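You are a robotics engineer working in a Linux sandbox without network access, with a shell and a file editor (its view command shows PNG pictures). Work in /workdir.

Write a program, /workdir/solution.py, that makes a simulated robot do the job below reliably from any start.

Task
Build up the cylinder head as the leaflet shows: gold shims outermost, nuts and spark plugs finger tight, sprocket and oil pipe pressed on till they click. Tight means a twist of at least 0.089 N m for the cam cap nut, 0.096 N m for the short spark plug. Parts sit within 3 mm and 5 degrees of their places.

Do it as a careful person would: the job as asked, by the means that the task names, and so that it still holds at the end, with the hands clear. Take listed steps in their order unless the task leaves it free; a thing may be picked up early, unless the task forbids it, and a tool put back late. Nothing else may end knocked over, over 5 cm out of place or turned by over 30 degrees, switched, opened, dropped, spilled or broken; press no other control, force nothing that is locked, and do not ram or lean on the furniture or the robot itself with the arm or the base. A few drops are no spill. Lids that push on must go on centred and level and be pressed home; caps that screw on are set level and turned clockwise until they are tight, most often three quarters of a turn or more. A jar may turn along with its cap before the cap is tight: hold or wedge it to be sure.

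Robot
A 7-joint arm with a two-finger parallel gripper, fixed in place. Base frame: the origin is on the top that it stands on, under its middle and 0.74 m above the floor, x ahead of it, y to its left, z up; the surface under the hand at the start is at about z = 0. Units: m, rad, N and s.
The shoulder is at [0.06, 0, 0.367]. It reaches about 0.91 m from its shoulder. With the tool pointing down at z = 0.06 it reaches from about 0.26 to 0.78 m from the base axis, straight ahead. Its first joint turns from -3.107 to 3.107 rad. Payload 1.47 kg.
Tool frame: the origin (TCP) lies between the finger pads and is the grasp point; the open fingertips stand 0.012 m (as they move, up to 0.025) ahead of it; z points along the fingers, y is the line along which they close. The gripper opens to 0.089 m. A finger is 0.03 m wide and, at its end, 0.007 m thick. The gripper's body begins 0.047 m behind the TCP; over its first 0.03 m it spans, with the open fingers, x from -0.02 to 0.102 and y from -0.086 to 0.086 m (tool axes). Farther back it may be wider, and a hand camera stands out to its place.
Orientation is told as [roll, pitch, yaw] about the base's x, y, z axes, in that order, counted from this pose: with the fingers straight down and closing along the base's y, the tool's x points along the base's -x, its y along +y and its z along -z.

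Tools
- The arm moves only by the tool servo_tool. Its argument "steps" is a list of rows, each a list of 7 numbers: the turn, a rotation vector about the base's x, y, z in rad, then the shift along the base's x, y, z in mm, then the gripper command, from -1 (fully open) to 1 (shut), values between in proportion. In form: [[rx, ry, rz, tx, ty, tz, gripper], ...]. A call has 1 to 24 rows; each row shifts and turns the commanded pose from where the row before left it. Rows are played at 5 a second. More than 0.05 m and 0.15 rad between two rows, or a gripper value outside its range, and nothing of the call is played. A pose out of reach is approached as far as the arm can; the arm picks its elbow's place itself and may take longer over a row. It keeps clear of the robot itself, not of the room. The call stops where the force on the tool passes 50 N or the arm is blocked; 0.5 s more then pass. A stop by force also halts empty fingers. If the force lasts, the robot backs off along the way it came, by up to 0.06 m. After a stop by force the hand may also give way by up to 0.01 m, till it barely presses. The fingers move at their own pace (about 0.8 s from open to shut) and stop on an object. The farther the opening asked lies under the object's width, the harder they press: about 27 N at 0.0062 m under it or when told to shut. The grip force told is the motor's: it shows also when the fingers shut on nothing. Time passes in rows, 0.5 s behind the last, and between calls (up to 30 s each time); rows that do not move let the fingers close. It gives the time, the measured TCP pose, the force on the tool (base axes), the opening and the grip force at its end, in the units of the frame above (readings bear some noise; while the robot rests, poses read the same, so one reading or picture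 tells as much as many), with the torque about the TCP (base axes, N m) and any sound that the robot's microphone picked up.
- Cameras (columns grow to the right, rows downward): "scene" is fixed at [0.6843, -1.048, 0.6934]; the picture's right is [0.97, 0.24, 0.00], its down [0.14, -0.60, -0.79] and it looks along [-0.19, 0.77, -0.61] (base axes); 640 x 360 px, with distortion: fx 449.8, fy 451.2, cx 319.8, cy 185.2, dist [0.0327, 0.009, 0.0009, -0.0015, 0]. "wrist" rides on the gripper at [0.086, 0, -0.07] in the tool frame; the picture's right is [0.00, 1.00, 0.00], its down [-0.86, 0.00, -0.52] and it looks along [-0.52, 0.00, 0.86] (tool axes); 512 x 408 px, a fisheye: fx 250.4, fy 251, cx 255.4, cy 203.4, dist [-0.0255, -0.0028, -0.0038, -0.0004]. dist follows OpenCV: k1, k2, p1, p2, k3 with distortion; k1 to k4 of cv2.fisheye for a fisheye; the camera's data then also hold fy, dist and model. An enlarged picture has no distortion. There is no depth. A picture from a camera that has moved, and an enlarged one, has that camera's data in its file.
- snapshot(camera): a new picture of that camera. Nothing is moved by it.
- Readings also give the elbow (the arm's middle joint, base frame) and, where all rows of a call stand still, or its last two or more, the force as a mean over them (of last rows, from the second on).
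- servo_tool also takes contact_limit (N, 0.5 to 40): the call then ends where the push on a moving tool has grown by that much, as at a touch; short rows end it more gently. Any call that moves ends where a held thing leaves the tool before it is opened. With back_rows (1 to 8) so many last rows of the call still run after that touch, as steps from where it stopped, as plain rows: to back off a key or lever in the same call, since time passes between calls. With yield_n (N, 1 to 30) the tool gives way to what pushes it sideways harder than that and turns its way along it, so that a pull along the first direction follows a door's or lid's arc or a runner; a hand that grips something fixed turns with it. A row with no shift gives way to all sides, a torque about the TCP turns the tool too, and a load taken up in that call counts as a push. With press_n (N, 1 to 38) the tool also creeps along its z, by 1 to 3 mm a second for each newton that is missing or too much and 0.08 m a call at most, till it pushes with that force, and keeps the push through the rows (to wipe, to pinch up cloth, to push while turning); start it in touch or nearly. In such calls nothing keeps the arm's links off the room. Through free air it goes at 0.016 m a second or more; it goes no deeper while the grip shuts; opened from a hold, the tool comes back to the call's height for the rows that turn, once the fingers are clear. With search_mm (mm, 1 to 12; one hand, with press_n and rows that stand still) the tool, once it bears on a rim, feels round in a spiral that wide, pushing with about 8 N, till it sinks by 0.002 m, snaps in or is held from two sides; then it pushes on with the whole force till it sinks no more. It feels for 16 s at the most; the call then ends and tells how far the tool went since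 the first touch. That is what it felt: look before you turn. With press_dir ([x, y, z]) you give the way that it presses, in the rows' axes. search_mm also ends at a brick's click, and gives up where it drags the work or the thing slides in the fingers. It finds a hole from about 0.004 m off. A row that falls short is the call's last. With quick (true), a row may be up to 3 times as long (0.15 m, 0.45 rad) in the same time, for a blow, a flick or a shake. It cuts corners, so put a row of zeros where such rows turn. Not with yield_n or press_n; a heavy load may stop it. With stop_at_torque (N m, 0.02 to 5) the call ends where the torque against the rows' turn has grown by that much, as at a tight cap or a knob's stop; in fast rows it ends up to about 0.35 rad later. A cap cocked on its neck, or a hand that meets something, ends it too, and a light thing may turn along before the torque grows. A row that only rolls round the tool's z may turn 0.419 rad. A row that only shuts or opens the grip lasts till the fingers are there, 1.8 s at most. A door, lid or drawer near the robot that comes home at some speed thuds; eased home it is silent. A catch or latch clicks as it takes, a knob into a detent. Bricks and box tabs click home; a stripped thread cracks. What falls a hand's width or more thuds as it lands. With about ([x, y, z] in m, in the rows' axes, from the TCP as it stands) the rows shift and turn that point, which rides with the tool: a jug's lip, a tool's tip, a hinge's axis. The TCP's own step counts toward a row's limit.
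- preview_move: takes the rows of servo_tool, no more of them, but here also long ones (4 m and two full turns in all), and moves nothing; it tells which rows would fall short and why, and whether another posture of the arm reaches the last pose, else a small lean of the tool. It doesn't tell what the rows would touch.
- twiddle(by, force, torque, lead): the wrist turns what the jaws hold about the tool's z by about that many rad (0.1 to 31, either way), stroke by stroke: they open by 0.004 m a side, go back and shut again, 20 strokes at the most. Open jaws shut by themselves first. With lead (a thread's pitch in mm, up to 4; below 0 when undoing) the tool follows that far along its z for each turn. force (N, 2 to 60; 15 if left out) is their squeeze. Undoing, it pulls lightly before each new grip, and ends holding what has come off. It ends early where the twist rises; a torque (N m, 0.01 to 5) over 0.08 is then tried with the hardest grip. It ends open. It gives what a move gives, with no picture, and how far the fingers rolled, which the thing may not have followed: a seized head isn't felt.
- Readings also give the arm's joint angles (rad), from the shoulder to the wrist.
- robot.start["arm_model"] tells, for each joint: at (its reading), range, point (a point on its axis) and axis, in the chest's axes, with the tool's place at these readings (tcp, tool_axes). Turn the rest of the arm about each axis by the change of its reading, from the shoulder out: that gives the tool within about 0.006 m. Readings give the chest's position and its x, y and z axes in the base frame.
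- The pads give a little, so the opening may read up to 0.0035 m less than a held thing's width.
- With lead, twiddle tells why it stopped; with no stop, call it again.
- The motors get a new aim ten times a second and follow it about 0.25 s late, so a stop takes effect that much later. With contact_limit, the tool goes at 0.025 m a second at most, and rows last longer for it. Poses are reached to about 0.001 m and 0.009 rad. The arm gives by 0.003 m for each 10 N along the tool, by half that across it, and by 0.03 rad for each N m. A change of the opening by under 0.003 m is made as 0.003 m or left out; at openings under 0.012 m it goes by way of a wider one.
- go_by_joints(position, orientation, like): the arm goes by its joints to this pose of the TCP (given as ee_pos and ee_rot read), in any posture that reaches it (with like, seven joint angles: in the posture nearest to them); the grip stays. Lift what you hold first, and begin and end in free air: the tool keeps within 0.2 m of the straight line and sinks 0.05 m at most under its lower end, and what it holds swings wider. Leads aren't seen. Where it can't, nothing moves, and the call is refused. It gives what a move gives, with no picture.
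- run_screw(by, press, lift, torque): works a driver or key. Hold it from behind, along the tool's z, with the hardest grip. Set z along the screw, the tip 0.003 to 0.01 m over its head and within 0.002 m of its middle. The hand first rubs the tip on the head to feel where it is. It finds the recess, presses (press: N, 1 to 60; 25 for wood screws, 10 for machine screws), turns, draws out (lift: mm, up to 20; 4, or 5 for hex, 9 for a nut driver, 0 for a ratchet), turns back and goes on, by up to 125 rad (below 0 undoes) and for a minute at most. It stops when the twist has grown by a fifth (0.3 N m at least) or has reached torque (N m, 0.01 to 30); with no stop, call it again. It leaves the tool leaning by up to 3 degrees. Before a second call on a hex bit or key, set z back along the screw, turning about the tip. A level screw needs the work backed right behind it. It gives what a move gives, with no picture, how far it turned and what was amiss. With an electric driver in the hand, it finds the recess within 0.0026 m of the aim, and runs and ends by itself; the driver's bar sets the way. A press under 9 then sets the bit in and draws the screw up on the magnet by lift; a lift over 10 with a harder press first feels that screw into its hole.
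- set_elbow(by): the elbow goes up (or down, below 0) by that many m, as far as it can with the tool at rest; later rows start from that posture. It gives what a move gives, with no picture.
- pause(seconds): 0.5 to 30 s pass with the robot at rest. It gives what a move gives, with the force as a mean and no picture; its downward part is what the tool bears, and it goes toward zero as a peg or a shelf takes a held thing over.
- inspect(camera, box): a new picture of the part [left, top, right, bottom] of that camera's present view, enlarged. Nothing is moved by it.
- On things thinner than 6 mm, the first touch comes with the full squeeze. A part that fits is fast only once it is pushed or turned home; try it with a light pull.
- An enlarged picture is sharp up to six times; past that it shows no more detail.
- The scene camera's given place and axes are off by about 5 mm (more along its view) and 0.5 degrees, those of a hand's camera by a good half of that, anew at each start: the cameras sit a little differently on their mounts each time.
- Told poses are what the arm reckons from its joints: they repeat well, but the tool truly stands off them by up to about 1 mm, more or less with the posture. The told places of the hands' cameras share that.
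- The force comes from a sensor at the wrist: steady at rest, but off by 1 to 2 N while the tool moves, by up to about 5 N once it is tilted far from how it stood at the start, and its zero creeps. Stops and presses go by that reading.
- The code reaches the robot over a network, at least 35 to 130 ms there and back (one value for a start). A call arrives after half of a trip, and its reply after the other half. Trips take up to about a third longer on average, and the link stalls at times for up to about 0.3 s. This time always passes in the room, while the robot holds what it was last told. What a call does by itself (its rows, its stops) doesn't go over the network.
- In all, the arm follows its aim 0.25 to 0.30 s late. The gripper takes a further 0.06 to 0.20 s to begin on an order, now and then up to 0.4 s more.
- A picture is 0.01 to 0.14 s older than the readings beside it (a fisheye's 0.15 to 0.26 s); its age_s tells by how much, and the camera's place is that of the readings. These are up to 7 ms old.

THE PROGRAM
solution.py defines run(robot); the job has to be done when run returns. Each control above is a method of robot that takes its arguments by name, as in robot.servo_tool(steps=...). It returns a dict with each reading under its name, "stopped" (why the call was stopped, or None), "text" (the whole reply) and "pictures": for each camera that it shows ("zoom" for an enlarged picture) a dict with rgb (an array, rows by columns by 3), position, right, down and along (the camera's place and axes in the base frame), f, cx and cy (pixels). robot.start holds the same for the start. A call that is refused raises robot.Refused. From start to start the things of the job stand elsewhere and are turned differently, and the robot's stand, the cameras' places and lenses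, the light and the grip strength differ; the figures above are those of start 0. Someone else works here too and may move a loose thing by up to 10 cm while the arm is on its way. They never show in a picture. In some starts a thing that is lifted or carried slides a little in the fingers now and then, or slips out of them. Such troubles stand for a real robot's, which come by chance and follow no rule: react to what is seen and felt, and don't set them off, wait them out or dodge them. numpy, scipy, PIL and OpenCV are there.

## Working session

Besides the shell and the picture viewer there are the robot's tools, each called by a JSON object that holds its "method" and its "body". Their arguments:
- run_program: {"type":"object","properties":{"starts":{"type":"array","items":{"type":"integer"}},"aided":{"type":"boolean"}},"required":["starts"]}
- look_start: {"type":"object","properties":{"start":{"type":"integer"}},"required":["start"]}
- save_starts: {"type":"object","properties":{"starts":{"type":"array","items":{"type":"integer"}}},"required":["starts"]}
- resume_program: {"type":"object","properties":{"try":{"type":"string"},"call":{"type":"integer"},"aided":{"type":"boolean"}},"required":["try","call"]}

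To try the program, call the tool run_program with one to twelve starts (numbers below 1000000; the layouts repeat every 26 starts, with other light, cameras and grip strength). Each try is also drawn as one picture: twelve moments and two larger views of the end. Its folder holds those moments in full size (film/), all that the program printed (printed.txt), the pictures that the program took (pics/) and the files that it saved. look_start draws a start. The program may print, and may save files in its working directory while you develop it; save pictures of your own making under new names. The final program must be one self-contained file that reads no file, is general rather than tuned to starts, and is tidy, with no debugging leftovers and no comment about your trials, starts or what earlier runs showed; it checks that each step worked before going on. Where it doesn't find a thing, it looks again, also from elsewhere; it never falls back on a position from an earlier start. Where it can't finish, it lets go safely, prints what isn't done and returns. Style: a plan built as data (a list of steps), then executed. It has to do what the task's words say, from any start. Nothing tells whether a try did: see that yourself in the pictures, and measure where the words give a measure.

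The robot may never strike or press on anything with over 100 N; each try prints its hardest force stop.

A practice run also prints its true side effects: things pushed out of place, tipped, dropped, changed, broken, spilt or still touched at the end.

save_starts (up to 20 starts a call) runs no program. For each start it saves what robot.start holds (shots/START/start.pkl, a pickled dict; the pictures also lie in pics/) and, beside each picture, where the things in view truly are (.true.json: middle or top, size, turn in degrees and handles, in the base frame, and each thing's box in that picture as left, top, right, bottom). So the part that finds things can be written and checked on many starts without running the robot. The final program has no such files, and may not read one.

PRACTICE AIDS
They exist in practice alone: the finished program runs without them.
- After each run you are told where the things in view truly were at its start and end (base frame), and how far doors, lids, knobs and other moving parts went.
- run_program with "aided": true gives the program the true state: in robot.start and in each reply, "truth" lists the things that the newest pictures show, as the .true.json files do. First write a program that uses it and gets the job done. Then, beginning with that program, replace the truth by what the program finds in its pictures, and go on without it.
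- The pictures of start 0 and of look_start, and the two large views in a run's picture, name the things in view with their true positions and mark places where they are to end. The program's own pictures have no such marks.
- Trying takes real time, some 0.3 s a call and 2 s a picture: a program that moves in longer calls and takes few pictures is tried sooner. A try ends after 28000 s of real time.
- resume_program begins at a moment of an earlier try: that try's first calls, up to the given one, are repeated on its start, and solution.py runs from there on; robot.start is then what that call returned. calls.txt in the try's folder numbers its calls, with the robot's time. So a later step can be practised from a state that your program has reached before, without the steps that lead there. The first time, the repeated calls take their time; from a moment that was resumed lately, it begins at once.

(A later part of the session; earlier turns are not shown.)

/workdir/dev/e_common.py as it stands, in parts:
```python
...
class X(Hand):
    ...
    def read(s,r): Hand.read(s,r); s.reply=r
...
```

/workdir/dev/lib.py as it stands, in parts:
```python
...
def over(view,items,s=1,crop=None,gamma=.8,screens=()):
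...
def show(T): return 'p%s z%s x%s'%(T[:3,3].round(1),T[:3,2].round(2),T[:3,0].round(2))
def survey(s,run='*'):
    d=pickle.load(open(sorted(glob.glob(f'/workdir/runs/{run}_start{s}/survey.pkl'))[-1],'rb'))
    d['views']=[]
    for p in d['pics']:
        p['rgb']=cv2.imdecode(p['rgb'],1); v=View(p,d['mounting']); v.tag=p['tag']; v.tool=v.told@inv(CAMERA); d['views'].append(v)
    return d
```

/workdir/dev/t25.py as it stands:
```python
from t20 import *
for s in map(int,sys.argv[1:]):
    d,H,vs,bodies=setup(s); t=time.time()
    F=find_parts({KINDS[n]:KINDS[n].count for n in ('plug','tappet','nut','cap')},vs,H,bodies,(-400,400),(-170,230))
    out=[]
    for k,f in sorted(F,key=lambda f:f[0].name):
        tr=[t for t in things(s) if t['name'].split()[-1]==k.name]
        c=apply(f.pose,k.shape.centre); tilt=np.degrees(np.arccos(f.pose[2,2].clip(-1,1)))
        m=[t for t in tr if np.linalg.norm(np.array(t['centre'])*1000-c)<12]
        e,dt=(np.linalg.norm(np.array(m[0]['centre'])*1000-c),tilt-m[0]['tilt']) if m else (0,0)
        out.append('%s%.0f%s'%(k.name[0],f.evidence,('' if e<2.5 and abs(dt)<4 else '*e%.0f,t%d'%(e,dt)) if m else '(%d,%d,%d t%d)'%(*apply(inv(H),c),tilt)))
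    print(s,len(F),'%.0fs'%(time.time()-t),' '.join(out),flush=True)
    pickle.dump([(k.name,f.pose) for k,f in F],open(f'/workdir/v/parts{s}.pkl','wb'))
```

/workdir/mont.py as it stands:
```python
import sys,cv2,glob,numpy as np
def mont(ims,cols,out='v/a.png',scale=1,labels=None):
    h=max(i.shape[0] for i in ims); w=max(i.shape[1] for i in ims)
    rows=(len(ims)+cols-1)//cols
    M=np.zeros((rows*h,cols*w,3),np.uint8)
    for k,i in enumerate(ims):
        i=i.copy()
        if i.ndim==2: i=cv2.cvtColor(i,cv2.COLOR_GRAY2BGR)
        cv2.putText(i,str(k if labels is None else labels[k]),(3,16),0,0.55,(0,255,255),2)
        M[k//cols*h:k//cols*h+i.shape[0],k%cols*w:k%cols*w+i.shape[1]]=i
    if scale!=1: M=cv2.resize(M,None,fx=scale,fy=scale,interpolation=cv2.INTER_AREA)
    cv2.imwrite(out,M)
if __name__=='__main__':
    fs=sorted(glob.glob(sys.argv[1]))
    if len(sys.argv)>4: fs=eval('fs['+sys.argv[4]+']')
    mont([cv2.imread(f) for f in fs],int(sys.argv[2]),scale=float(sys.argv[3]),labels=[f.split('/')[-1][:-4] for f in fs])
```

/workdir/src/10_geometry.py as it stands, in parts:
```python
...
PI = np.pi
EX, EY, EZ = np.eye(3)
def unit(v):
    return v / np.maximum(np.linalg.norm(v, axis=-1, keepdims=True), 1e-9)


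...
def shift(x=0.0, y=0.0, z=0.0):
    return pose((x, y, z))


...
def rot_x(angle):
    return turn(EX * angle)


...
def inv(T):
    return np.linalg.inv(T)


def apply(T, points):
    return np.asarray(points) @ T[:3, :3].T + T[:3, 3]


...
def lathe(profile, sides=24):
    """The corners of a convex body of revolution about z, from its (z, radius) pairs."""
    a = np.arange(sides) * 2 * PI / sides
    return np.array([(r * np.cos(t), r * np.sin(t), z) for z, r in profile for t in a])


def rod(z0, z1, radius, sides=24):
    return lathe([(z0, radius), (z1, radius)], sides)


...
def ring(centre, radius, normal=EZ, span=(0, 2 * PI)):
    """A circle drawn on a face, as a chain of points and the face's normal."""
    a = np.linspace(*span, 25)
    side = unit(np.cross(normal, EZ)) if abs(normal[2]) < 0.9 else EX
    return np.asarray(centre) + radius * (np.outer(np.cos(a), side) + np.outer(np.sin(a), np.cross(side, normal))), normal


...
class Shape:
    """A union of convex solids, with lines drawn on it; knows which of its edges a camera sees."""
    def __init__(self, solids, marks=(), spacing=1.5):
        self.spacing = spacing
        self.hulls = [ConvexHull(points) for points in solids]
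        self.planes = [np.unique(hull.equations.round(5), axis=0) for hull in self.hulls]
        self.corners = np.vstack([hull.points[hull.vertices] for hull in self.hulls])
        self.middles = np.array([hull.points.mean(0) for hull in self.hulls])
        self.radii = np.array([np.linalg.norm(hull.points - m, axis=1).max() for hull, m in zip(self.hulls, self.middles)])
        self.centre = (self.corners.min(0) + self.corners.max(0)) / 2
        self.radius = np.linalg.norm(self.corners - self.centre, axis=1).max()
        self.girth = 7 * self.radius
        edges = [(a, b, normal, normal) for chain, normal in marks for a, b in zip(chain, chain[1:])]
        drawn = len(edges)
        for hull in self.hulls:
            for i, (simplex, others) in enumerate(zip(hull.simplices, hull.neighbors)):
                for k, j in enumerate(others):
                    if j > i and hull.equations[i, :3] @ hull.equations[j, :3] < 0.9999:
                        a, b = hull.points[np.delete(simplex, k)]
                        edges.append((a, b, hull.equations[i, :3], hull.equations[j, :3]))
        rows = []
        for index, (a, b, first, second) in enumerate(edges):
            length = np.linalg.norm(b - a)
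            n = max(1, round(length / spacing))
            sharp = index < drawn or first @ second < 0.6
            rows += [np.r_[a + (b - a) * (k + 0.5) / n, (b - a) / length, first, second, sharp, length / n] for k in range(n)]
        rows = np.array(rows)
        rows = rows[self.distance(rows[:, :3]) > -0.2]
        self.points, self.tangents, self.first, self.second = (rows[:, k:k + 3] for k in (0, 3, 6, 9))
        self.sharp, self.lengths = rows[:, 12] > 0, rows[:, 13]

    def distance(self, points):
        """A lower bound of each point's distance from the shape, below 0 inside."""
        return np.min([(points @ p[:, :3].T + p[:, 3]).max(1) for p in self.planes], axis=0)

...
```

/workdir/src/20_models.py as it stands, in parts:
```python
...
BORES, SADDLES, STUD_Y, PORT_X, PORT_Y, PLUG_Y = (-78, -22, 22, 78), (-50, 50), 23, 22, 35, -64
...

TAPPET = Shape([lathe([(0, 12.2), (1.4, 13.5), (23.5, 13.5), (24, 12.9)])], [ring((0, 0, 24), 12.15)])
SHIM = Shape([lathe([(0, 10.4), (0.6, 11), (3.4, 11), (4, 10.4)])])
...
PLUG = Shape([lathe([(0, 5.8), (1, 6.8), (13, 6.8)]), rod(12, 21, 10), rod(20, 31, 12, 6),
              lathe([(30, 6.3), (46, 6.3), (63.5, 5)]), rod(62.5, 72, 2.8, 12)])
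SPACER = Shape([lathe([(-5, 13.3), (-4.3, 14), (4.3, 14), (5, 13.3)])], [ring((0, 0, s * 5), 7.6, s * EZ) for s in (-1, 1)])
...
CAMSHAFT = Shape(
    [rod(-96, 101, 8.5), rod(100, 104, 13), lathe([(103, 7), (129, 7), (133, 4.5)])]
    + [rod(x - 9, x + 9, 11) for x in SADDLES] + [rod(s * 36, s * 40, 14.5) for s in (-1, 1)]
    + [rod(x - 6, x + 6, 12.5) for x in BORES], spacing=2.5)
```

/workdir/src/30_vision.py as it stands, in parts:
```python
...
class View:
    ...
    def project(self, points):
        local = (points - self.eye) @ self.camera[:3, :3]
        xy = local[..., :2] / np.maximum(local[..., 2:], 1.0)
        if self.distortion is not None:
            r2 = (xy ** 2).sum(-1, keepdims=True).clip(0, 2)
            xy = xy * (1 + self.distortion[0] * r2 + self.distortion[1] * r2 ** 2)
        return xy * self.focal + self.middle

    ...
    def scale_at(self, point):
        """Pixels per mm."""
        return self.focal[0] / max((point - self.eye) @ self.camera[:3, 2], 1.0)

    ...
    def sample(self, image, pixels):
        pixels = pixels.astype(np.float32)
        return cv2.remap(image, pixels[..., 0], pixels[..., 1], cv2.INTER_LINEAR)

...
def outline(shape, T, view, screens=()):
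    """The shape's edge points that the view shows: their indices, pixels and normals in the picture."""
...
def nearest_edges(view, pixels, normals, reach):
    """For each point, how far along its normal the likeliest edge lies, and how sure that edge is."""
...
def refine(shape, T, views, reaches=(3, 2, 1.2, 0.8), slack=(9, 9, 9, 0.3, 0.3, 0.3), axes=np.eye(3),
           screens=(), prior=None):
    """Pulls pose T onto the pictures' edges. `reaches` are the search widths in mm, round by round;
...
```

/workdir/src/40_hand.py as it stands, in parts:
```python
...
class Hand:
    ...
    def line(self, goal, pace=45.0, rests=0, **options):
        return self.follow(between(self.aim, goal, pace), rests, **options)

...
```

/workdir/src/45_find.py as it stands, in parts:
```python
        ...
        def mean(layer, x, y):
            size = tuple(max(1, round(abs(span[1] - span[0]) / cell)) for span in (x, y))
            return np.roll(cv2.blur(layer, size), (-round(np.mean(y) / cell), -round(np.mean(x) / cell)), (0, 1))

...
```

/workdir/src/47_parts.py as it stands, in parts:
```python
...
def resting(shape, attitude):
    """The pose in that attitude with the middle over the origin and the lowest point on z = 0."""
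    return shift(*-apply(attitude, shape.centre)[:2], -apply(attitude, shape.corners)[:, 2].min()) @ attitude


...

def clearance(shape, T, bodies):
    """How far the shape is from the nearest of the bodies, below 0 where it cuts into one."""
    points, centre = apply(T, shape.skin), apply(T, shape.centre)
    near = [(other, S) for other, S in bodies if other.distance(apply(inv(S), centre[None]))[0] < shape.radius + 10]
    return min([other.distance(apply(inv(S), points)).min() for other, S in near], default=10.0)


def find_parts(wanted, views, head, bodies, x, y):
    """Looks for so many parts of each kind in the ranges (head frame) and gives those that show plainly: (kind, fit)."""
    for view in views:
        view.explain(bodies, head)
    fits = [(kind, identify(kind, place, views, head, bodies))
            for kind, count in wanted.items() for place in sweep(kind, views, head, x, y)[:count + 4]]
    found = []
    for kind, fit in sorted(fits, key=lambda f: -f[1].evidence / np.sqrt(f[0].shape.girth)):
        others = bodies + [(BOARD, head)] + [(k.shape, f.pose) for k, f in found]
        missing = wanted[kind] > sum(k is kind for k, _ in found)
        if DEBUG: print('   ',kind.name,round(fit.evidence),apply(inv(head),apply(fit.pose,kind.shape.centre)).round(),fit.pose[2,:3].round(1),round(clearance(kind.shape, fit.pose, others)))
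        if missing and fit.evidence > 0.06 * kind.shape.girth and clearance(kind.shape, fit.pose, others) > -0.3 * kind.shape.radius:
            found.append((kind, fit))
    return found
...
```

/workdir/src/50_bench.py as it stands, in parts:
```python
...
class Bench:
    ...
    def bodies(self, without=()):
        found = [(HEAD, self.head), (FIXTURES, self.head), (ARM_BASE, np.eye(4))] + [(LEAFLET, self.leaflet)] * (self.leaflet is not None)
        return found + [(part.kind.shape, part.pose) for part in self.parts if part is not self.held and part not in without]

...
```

View /workdir/v/a.png

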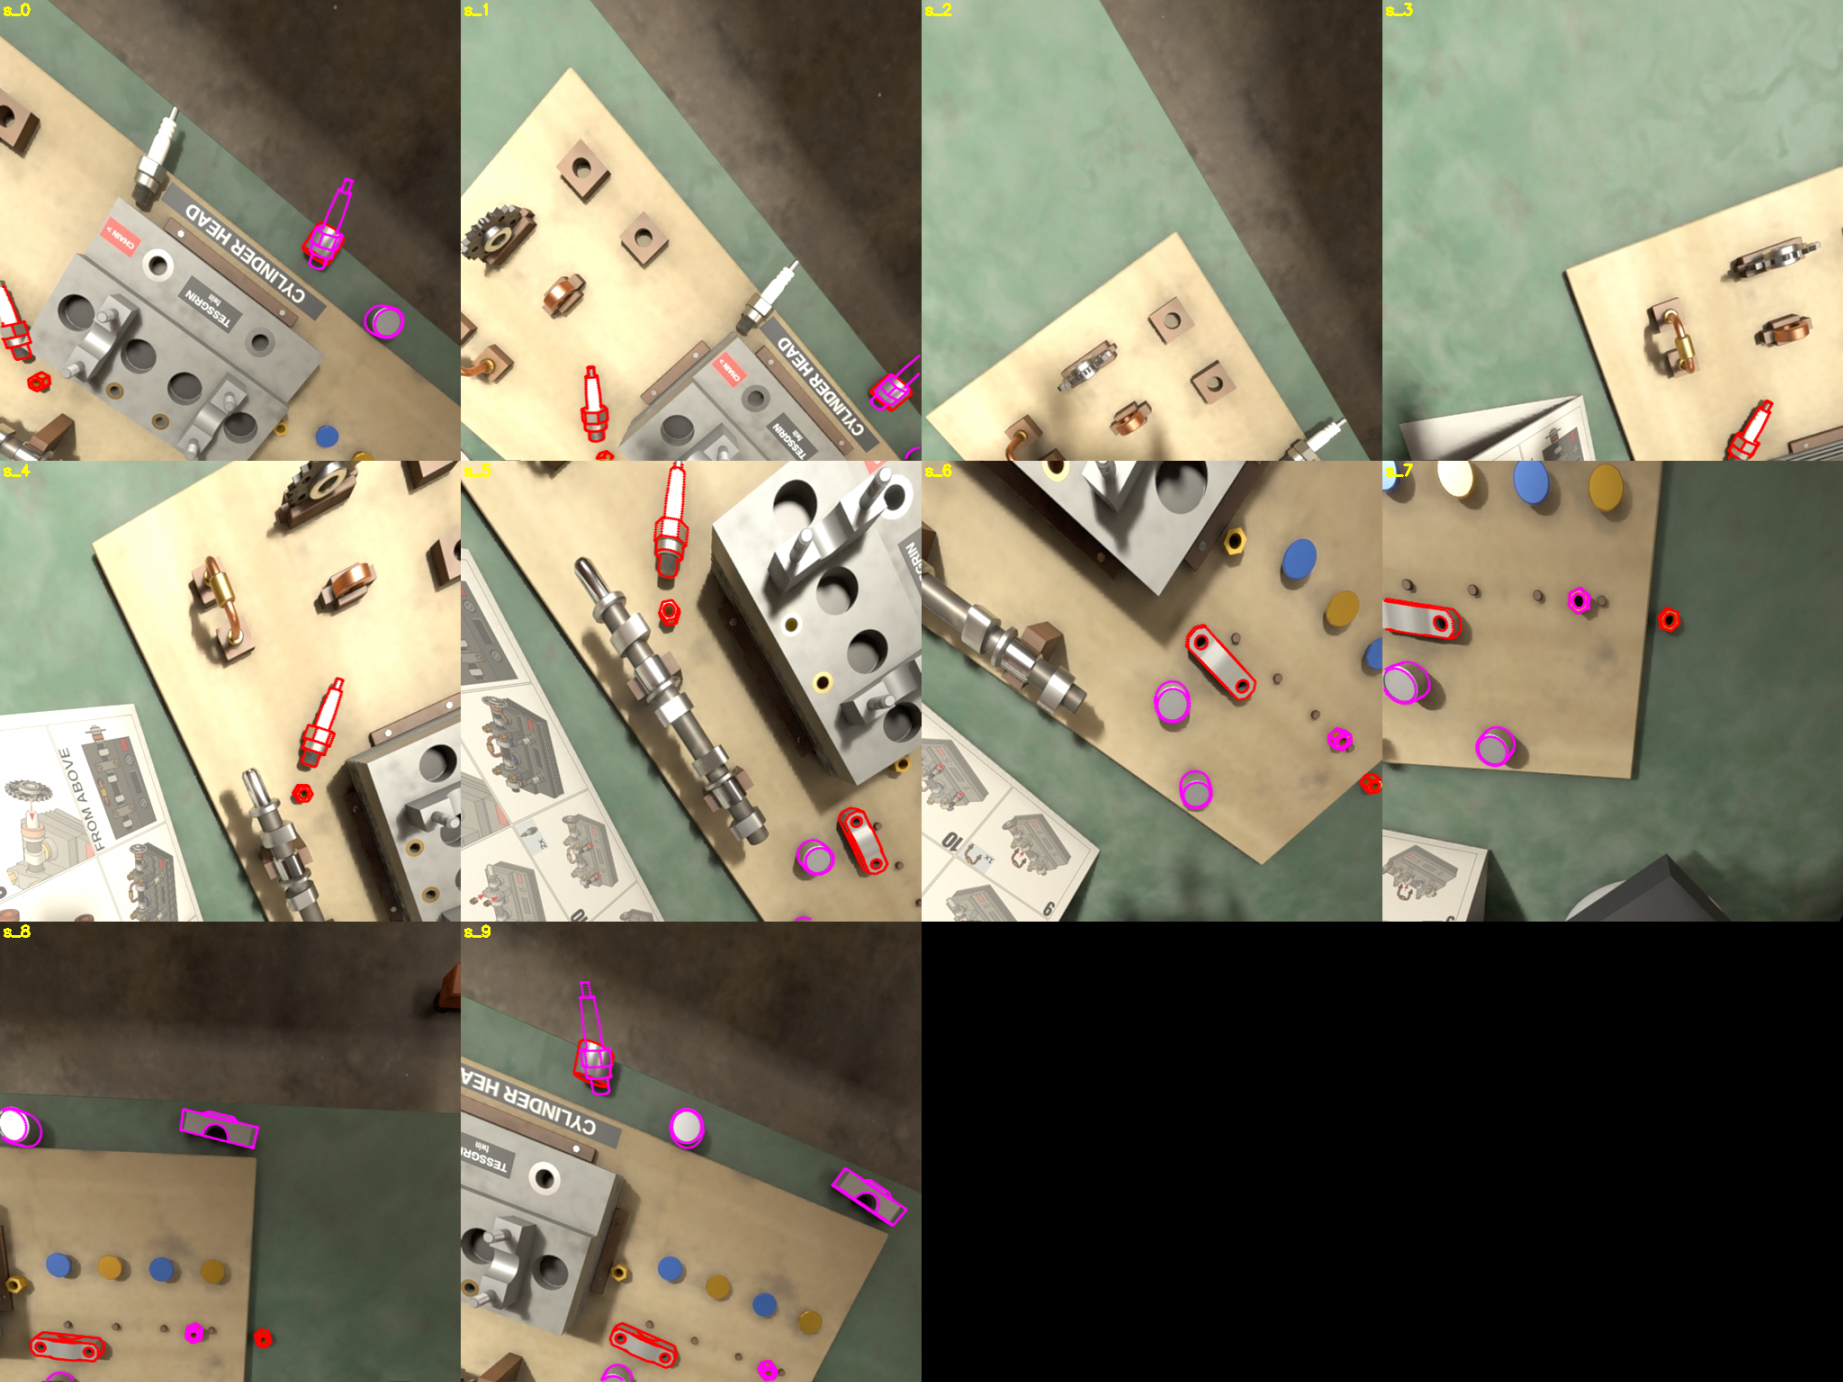

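```bash
cd /workdir; cat > dev/t32.py <<'EOF'
from lib import *
# tappet end test
FLIP=shift(z=24)@rot_x(PI)
def fine(shape,T,views,tol=0.22):
    f=l=0
    for view in views:
        index,pixels,normals=outline(shape,T,view)
        sc=view.scale_at(apply(T,shape.centre))
        off,sure=nearest_edges(view,pixels,normals,max(2,.6*sc))
        f+=(sure*np.exp(-(off/(tol*sc))**2))@shape.lengths[index]; l+=shape.lengths[index].sum()
    return f,l
for prof in ([(0, 12.2), (1.4, 13.5), (23.5, 13.5), (24, 12.9)],[(0, 12.1), (1.5, 13.5), (23.7, 13.5), (24, 13.2)],[(0, 12.1), (1.5, 13.5), (24, 13.5)]):
  S=Shape([lathe(prof,36)],[ring((0,0,24),12.15)],spacing=.7); ims=[]
  for s in (13,18,20,34):
    d=survey(s,'017')
    for i,(n,T) in enumerate(d['parts']):
        vs=[v for v in d['views'] if v.tag=='p%d'%i]
        if n!='tappet' or not vs: continue
        out=[]
        for use in (vs[:1],vs[1:],vs):
            r=[]
            for P in (T,T@FLIP):
                f=refine(S,P,use,(2,1.2,.8,.5,.4),slack=(9,9,1,.02,.02,.3)); a,l=fine(S,f.pose,use); r.append((a,l,f.pose))
            out.append('%3.0f/%3.0f:%3.0f/%3.0f'%(*r[0][:2],*r[1][:2]))
        print(s,i,'z%.0f'%T[2,2],' | '.join(out))
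        P=max(r,key=lambda x:x[0]/x[1])[2]
        ims+=[over(v,[(S,P)],crop=(apply(P,S.centre),19,300)) for v in vs]
  print()
cv2.imwrite('/workdir/v/a.png',np.vstack([np.hstack(ims[k:k+6]) for k in (0,6,12)]))
EOF
cd dev; python3 t32.py
```

```text
13 12 z1 174/205:122/129 | 154/161: 81/ 85 | 218/366:144/214
13 14 z0 114/129:102/129 |  92/129:114/206 | 172/258:182/335
13 16 z0 172/208: 74/130 |  96/129: 87/129 | 228/332:148/254
18 10 z1 143/161: 80/ 85 | 129/206: 75/130 | 195/367:116/214
20 13 z1 166/205:114/129 | 172/205:112/129 | 263/410:168/258
20 18 z-0  89/124: 98/124 |  78/130:164/208 | 120/259:163/332
34 12 z1 134/205: 79/129 |  52/161: 78/ 85 | 138/366:102/214
34 16 z0  63/208: 57/131 |  33/129: 35/129 |  51/337: 39/260
34 18 z0  36/208: 19/131 |  17/129: 28/206 |  52/337: 47/337

13 12 z1 176/205:120/129 | 154/161: 80/ 85 | 221/366:143/214
13 14 z0 114/129: 99/129 |  94/130:108/206 | 174/259:174/336
13 16 z0 178/208: 75/131 |  96/129: 85/129 | 234/332:149/255
18 10 z1 142/161: 79/ 85 | 133/206: 77/130 | 194/367:115/214
20 13 z1 170/205:113/129 | 177/205:112/129 | 261/410:158/258
20 18 z-0  85/124:101/125 |  72/131:171/208 | 113/255:159/332
34 12 z1 101/205: 78/129 |  53/161: 78/ 85 | 137/366:111/214
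34 16 z0  65/208: 57/131 |  27/129: 36/129 |  46/337: 38/260
34 18 z0  37/208: 21/131 |  19/129: 28/206 |  52/337: 43/337

13 12 z1 202/243:114/130 | 154/161: 80/ 85 | 245/404:144/214
13 14 z0 110/130: 98/130 |  93/130:104/249 | 174/260:169/379
13 16 z0 199/248: 71/131 |  93/130: 84/130 | 264/373:151/256
18 10 z1 141/161: 79/ 85 | 186/247: 82/130 | 236/408:107/215
20 13 z1 195/246:110/130 | 210/241:112/130 | 330/487:168/259
20 18 z-0  83/125: 96/125 |  76/131:195/248 | 106/256:254/378
34 12 z1 193/246: 75/130 |  53/161: 78/ 85 | 217/404:107/214
34 16 z0  61/248: 58/131 |  28/130: 34/130 |  51/378: 41/261
34 18 z0  41/250: 23/131 |  19/130: 28/247 |  55/380: 48/380
```

View /workdir/v/a.png

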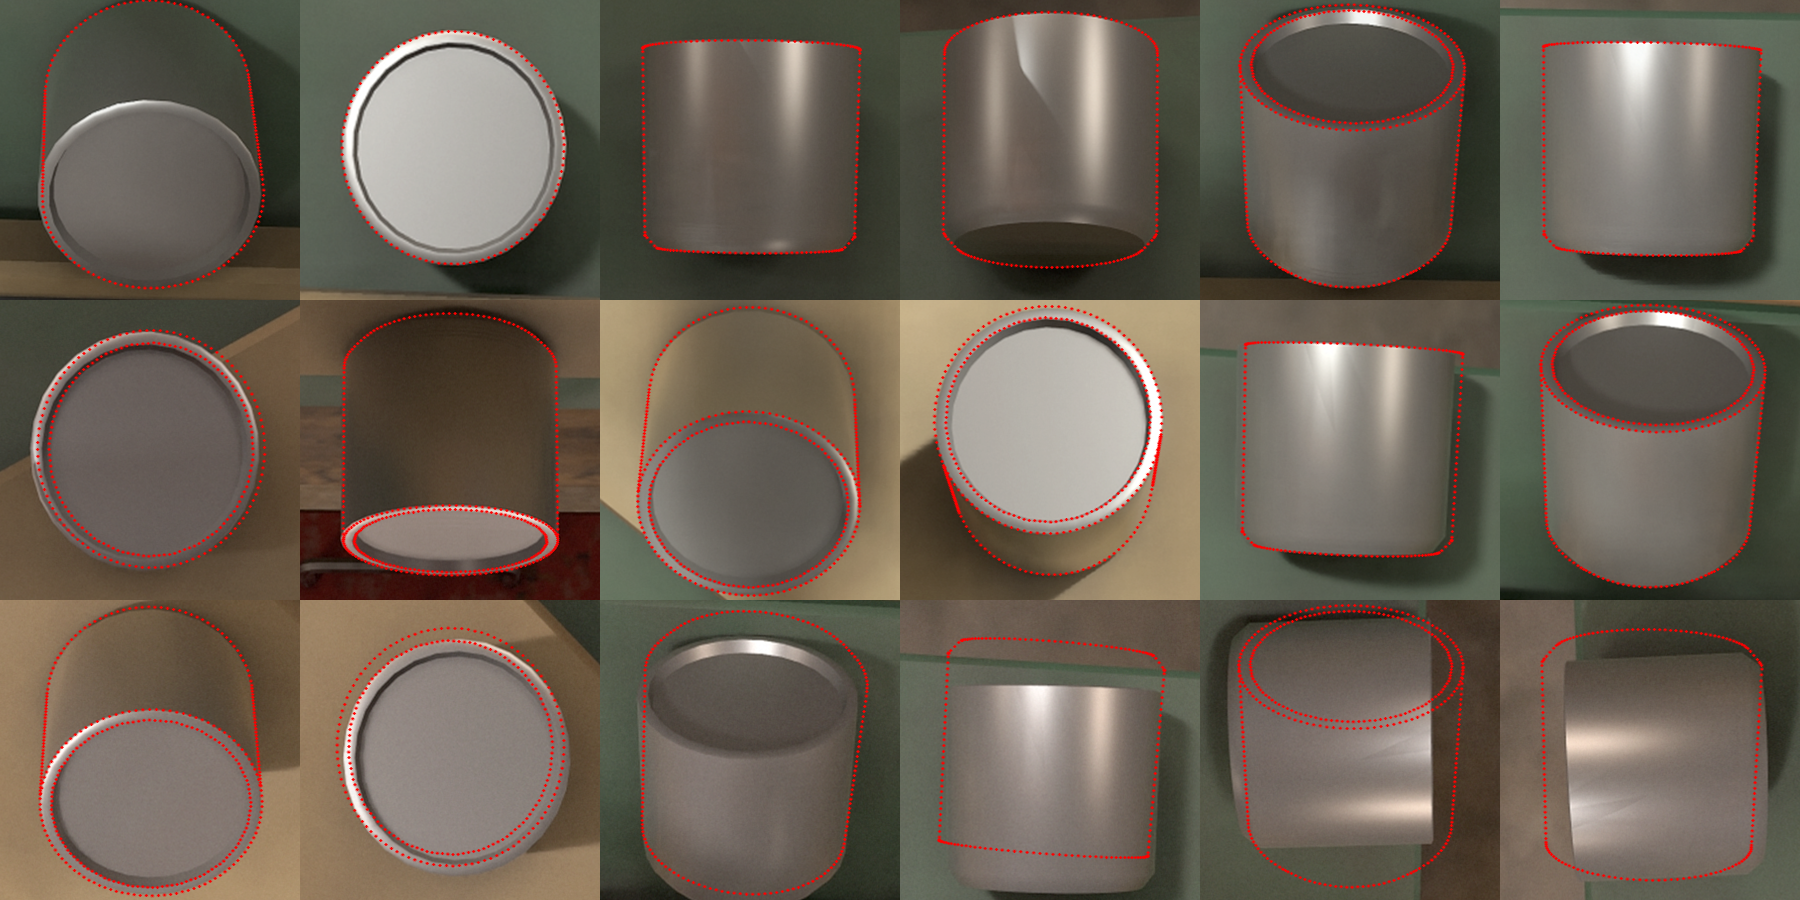

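```bash
cd /workdir; cat > dev/t33.py <<'EOF'
from lib import *
P=Shape([lathe([(0, 5.8), (1, 6.8), (13, 6.8)]), rod(12, 20.5, 10), rod(20, 31, 12, 6), lathe([(30, 6.3), (48, 6.3), (65, 5)]), rod(64, 74, 2.8, 12)],spacing=1)
ims=[]
for s,i,k in ((13,17,0),(13,18,0),(18,19,1),(34,13,1)):
    d=survey(s,'017'); n,T=d['parts'][i]; v=[v for v in d['views'] if v.tag=='p%d'%i][k]
    f=refine(P,T,[v],(3,2,1.2,.8,.5),slack=(9,9,.2,.02,.02,.3)); print(f.match,show(f.pose))
    ims.append(over(v,[(P,f.pose)],crop=(apply(f.pose,P.centre),42,800))[150:650])
cv2.imwrite('/workdir/v/b.png',np.vstack([np.hstack(ims[:2]),np.hstack(ims[2:])]))
ims=[]
for s,k in ((13,0),(13,1),(18,0),(20,0),(34,1)):
    d=survey(s,'017'); n,T=d['parts'][4]; v=[v for v in d['views'] if v.tag=='p4'][k]
    f=refine(CAMSHAFT,T,[v],(3,2,1.2,.8),slack=(9,9,.2,.02,.02,.02)); print(f.match,show(inv(d['head'])@f.pose), apply(inv(d['head']),v.eye))
    g=np.stack(np.meshgrid(np.arange(-110,140,1/7.),np.arange(24,-24,-1/7.)),-1); sight=unit(apply(inv(f.pose),v.eye)*(1,1,0)); side=np.cross(EZ,sight)
    pts=g[...,:1]*EZ+g[...,1:]*side
    im=v.sample(v.rgb,v.project(apply(f.pose,pts)))[:,:,::-1].copy(); print(' up in the strip',side, 'sight',sight)
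    for u in range(-100,140,10): cv2.line(im,((u+110)*7,0),((u+110)*7,12 if u%50 else 25),(0,0,255))
    for r in (-20,-15,-10,0,10,15,20): im[(24-r)*7,::9]=(0,255,255)
    ims.append(im)
cv2.imwrite('/workdir/v/a.png',np.vstack(ims))
EOF
cd dev; python3 t33.py
```

```text
0.6495202220592107 p[ 331.4 -206.7   25.8] z[ 0.75  0.66 -0.01] x[-0.34  0.37 -0.86]
0.7187913688343747 p[ 402.1 -170.9   25.3] z[ 0.37  0.93 -0.  ] x[-0.47  0.18 -0.86]
0.6144111821066526 p[ 298.3 -207.4   24.5] z[-0.99  0.14  0.04] x[-0.1  -0.49 -0.87]
0.6824726838851252 p[362.3 270.2  24.8] z[ 1.   -0.03 -0.01] x[ 0.01  0.5  -0.86]
0.6621933529596227 p[ -0.2 130.6  74.9] z[ 1. -0.  0.] x[ 0.  0. -1.] [ 20.95 131.97 261.8 ]
 up in the strip [-0.01 -1.    0.  ] sight [-1.    0.01  0.  ]
0.633851341022734 p[ -0.2 130.6  74.9] z[1. 0. 0.] x[ 0. -0. -1.] [-18.24  33.5  230.19]
 up in the strip [ 0.53 -0.85  0.  ] sight [-0.85 -0.53 -0.  ]
0.6186569051988218 p[  0.6 131.2  74.9] z[1. 0. 0.] x[ 0.  0. -1.] [ 38.18 183.33 255.83]
 up in the strip [-0.28 -0.96  0.  ] sight [-0.96  0.28  0.  ]
0.5449025883640382 p[ -0.2 131.5  74.8] z[1.   0.01 0.01] x[ 0.01  0.   -1.  ] [ 61.1  232.67 233.05]
 up in the strip [-0.54 -0.84  0.  ] sight [-0.84  0.54  0.  ]
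0.6111685511829733 p[  0.3 130.7  75. ] z[ 1.  0. -0.] x[-0. -0. -1.] [-18.53  31.62 235.84]
 up in the strip [ 0.52 -0.85  0.  ] sight [-0.85 -0.52 -0.  ]
```

View /workdir/v/b.png

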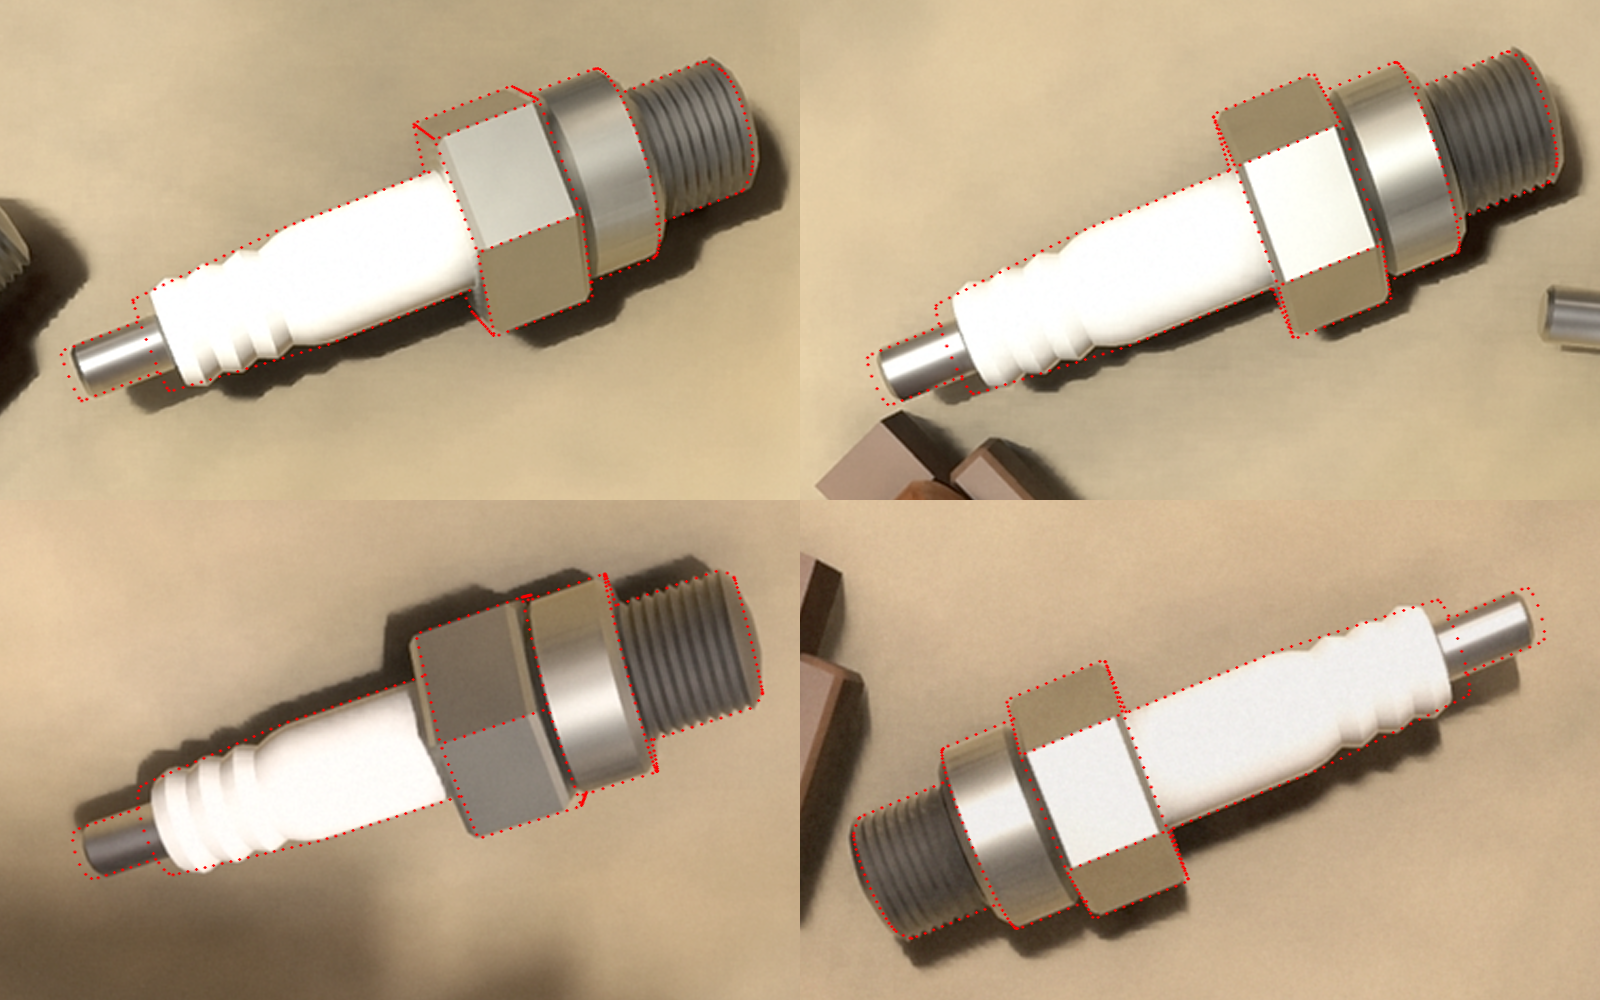

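View /workdir/v/a.png

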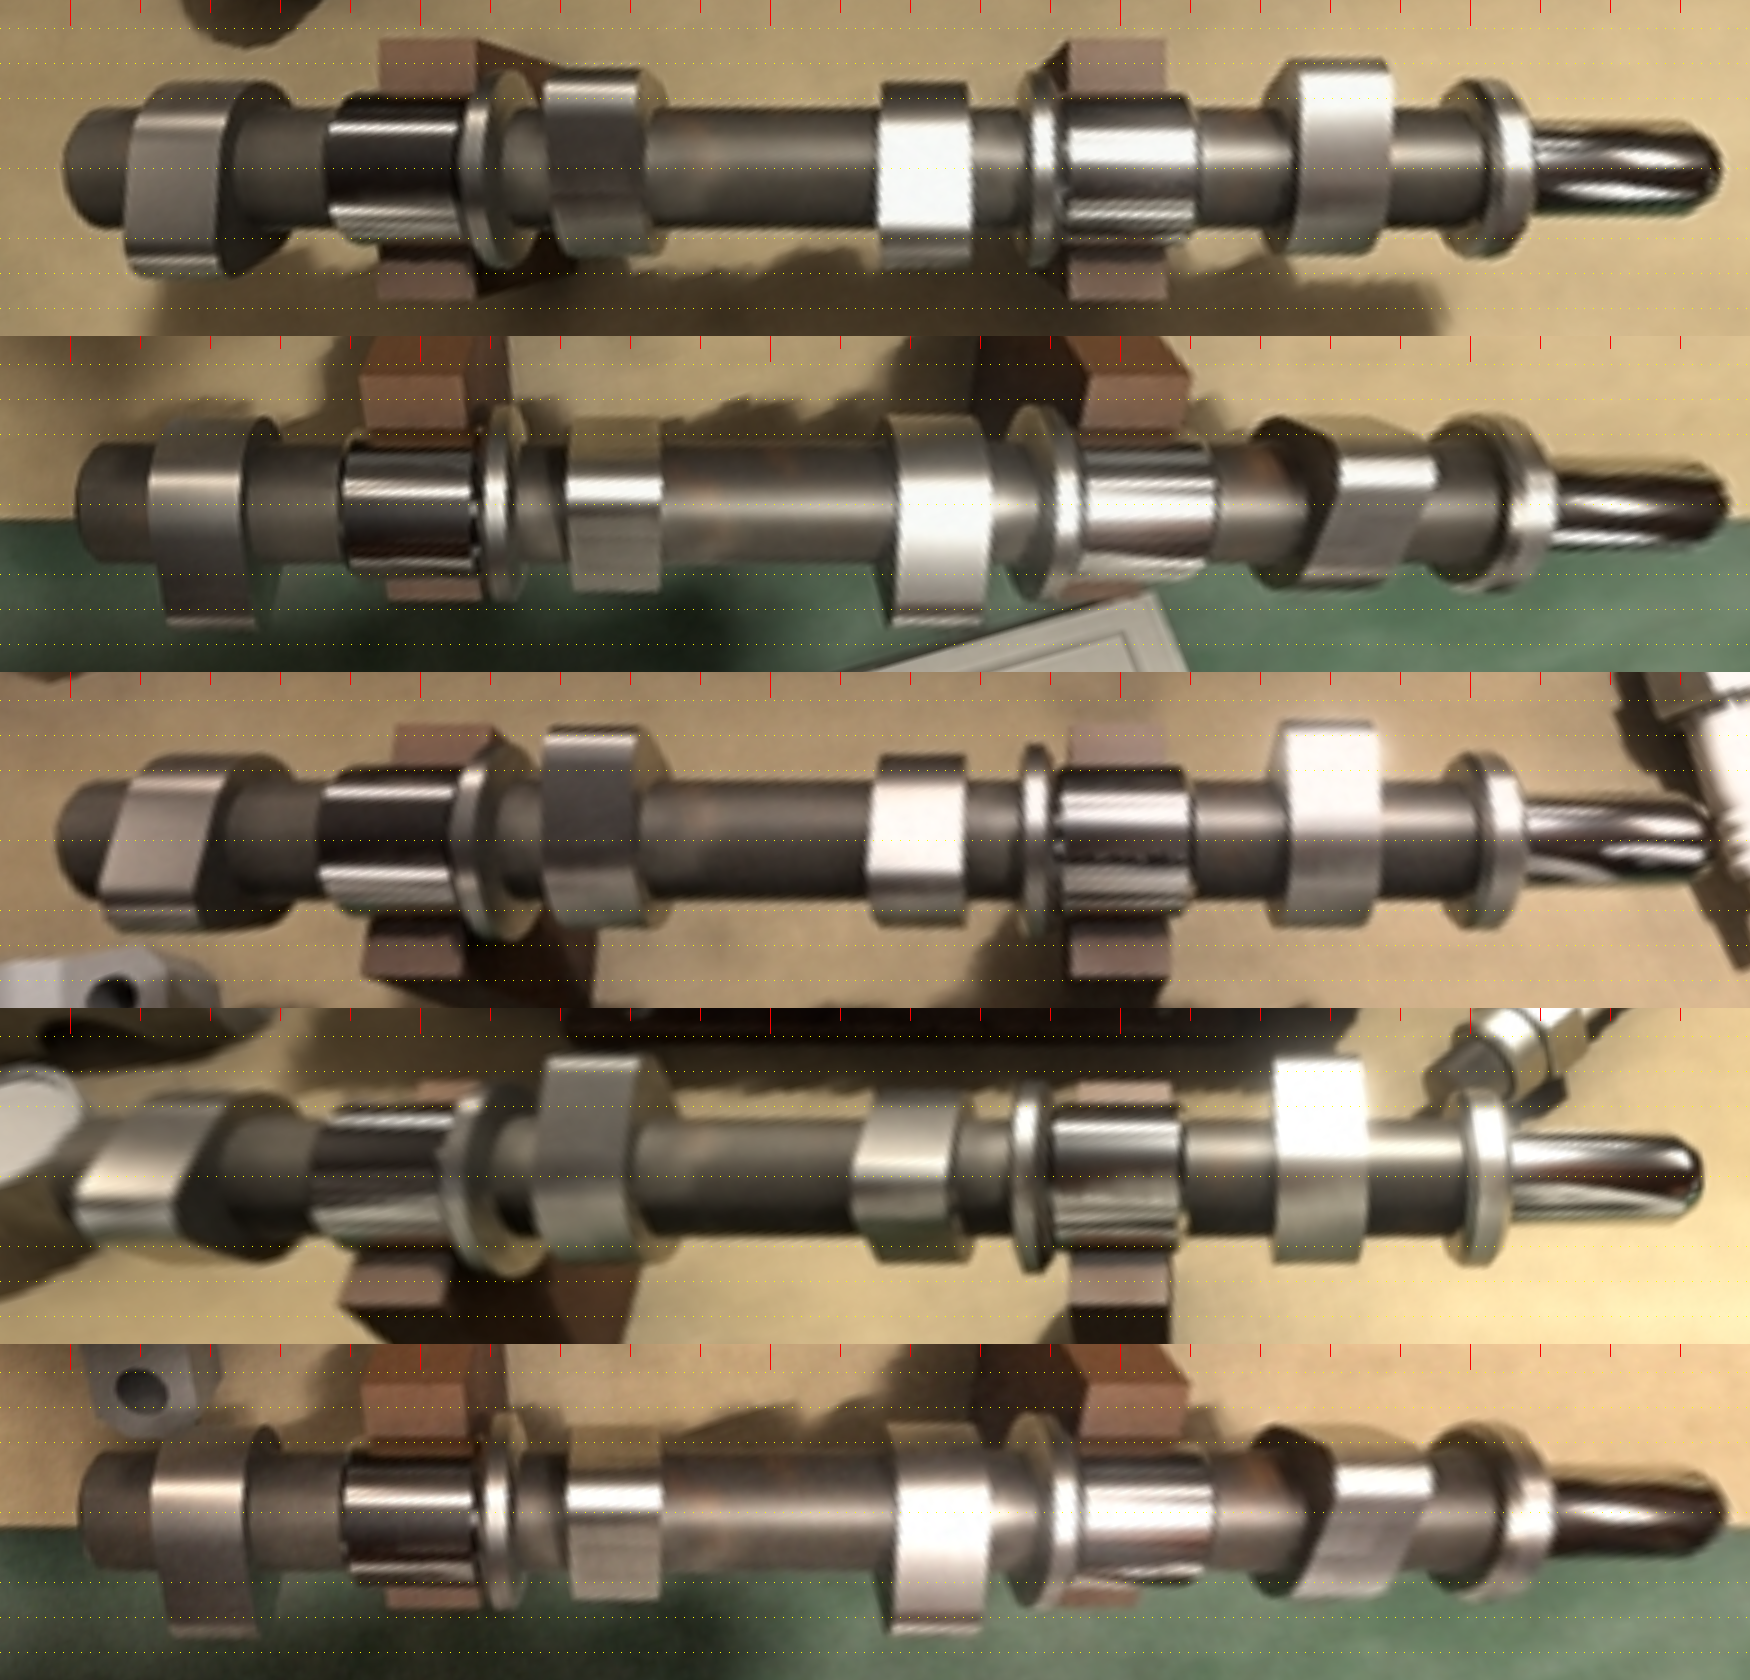

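```bash
cd /workdir; python3 - <<'EOF'
import re
def sub(f,a,b,n=1):
    s=open(f).read(); assert a in s,(f,a); open(f,'w').write(s.replace(a,b) if n==0 else s.replace(a,b,n))
m='src/20_models.py'
sub(m,"TAPPET = Shape([lathe([(0, 12.2), (1.4, 13.5), (23.5, 13.5), (24, 12.9)])], [ring((0, 0, 24), 12.15)])","TAPPET = Shape([lathe([(0, 12.1), (1.5, 13.5), (24, 13.5)])], [ring((0, 0, 24), 12.15)])")
sub(m,"lathe([(30, 6.3), (46, 6.3), (63.5, 5)]), rod(62.5, 72, 2.8, 12)])","lathe([(30, 6.1), (48, 6.1), (63.3, 5)]), rod(62.5, 72.5, 2.8, 12)])")
sub(m,"""    [rod(-96, 101, 8.5), rod(100, 104, 13), lathe([(103, 7), (129, 7), (133, 4.5)])]
    + [rod(x - 9, x + 9, 11) for x in SADDLES] + [rod(s * 36, s * 40, 14.5) for s in (-1, 1)]
    + [rod(x - 6, x + 6, 12.5) for x in BORES], spacing=2.5)""","""    [rod(-96, 101, 8.6), rod(100, 104, 12.8), lathe([(103, 6.9), (130, 6.9), (134, 4.5)])]
    + [rod(x - 9, x + 9, 10.9) for x in SADDLES] + [rod(s * 37, s * 40, 13.8) for s in (-1, 1)]
    + [np.vstack([rod(x - 6, x + 6, 12.4), rod(x - 6, x + 6, 5.2) + (-8.8, s * 8.8, 0)]) for x, s in zip(BORES, (1, -1, 1, -1))],
    spacing=2.5)""")
g='src/10_geometry.py'
sub(g,"        self.girth = 7 * self.radius\n","        self.girth = 7 * self.radius\n        self.balance = np.average(self.middles, 0, [hull.volume for hull in self.hulls])\n")
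p='src/47_parts.py'
sub(p,'''    """The pose in that attitude with the middle over the origin and the lowest point on z = 0."""
    return shift(*-apply(attitude, shape.centre)[:2],''','''    """The pose in that attitude with the weight over the origin and the lowest point on z = 0."""
    return shift(*-apply(attitude, shape.balance)[:2],''')
sub(p,'''def clearance(shape, T, bodies):
    """How far the shape is from the nearest of the bodies, below 0 where it cuts into one."""
    points, centre = apply(T, shape.skin), apply(T, shape.centre)
    near = [(other, S) for other, S in bodies if other.distance(apply(inv(S), centre[None]))[0] < shape.radius + 10]
    return min([other.distance(apply(inv(S), points)).min() for other, S in near], default=10.0)
''','''def overlap(shape, T, bodies):
    """The share of the shape that lies inside the bodies."""
    points = apply(T, shape.core)
    return np.any([other.distance(apply(inv(S), points)) < 0 for other, S in bodies], axis=0).mean()
''')
sub(p,"round(clearance(kind.shape, fit.pose, others)))","round(overlap(kind.shape, fit.pose, others),2))")
sub(p,"clearance(kind.shape, fit.pose, others) > -0.3 * kind.shape.radius","overlap(kind.shape, fit.pose, others) < 0.25")
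EOF
cat > dev/par.sh <<'EOF'
#!/bin/sh
export OMP_NUM_THREADS=1 OPENBLAS_NUM_THREADS=1
python3 $1 0 1 3 4 5 6 7 13 18 > /tmp/a.txt 2>&1 & python3 $1 8 9 10 11 12 15 24 20 34 > /tmp/b.txt 2>&1; wait; cat /tmp/a.txt /tmp/b.txt
EOF
cd dev; time ./par.sh t25.py
```

```text
0 12 37s c193 c186 n64 n60 n35 n28 p108(199,139,25 t89) p69(342,-10,25 t91) t93 t72 t62 t56
1 12 40s c238 c169 n75 n68 n45 n40 p111(189,-125,25 t89) p110(305,-142,9 t94) t92 t83 t65 t58
3 12 38s c165 c151*e4,t-8 n53 n44 n41 n27 p88(139,-98,23 t88) p72(154,-31,24 t86) t80 t72 t55 t52
4 12 36s c238 c195 n69 n64 n55 n33 p116(260,-115,22 t90) p113(164,93,26 t87) t109 t75 t71 t70
5 11 36s c218 c118 n53 n52 n43 n42 p53(183,61,24 t88) t106 t105 t59 t58
6 11 33s c220 c144 n64 n61 n39 p159(-27,-144,8 t90) p96(286,-107,24 t85) t103 t101 t98 t42
7 12 36s c182 c180 n58 n57 n52 n41 p107(151,-69,25 t89) p67(193,-13,24 t87) t97 t60 t46 t35
13 11 39s c214 c159 n71 n64 n54 p110(136,49,26 t88) p83(182,-7,24 t91) t88 t86 t61 t56
18 12 42s c178*e6,t11 c168 n56*e1,t-179 n56 n54 n47 p119(169,-109,25 t87) p63(167,95,26 t88) t114 t85 t77 t77
8 12 36s c231 c130 n73 n73 n57 n30 p142(178,-15,23 t90) p131(210,-117,24 t91) t109 t47 t42 t38
9 12 36s c194 c65 n56 n55 n48 n35 p140(366,-76,10 t89) p81(262,144,24 t90) t86 t80 t67 t46
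10 12 37s c143 c125 n63 n56 n53 n53 p89(217,194,9 t91) p48(189,54,25 t90) t65 t65 t61 t38
11 12 36s c176 c170 n33 n33 n25 n16 p133(-6,-143,10 t90) p65(258,-114,24 t86) t83 t82 t75 t42
12 12 36s c158 c95 n58 n53 n43 n37 p106(276,-115,25 t89) p84(286,120,28 t81) t94 t94 t81 t78
15 12 37s c212 c190 n60 n50 n42 n39 p101(108,-130,18 t68) p68(224,130,23 t91) t112 t85 t45 t38
24 12 39s c234 c166 n64 n60 n58 n51 p87(107,83,24 t91) p73(154,32,25 t89) t81 t75 t56 t55
20 12 38s c209 c110 n62 n52 n49 n44 p85(137,56,25 t88) p77(102,-129,24 t89) t79 t70 t56 t44
34 12 41s c162 c130 n72 n61 n48 n26 p79(177,-15,24 t91) p72(208,-119,26 t91) t101 t46*e3,t0 t40*e4,t0 t37*e3,t1
real	6m12.140s
user	12m12.353s
sys	0m3.540s
```

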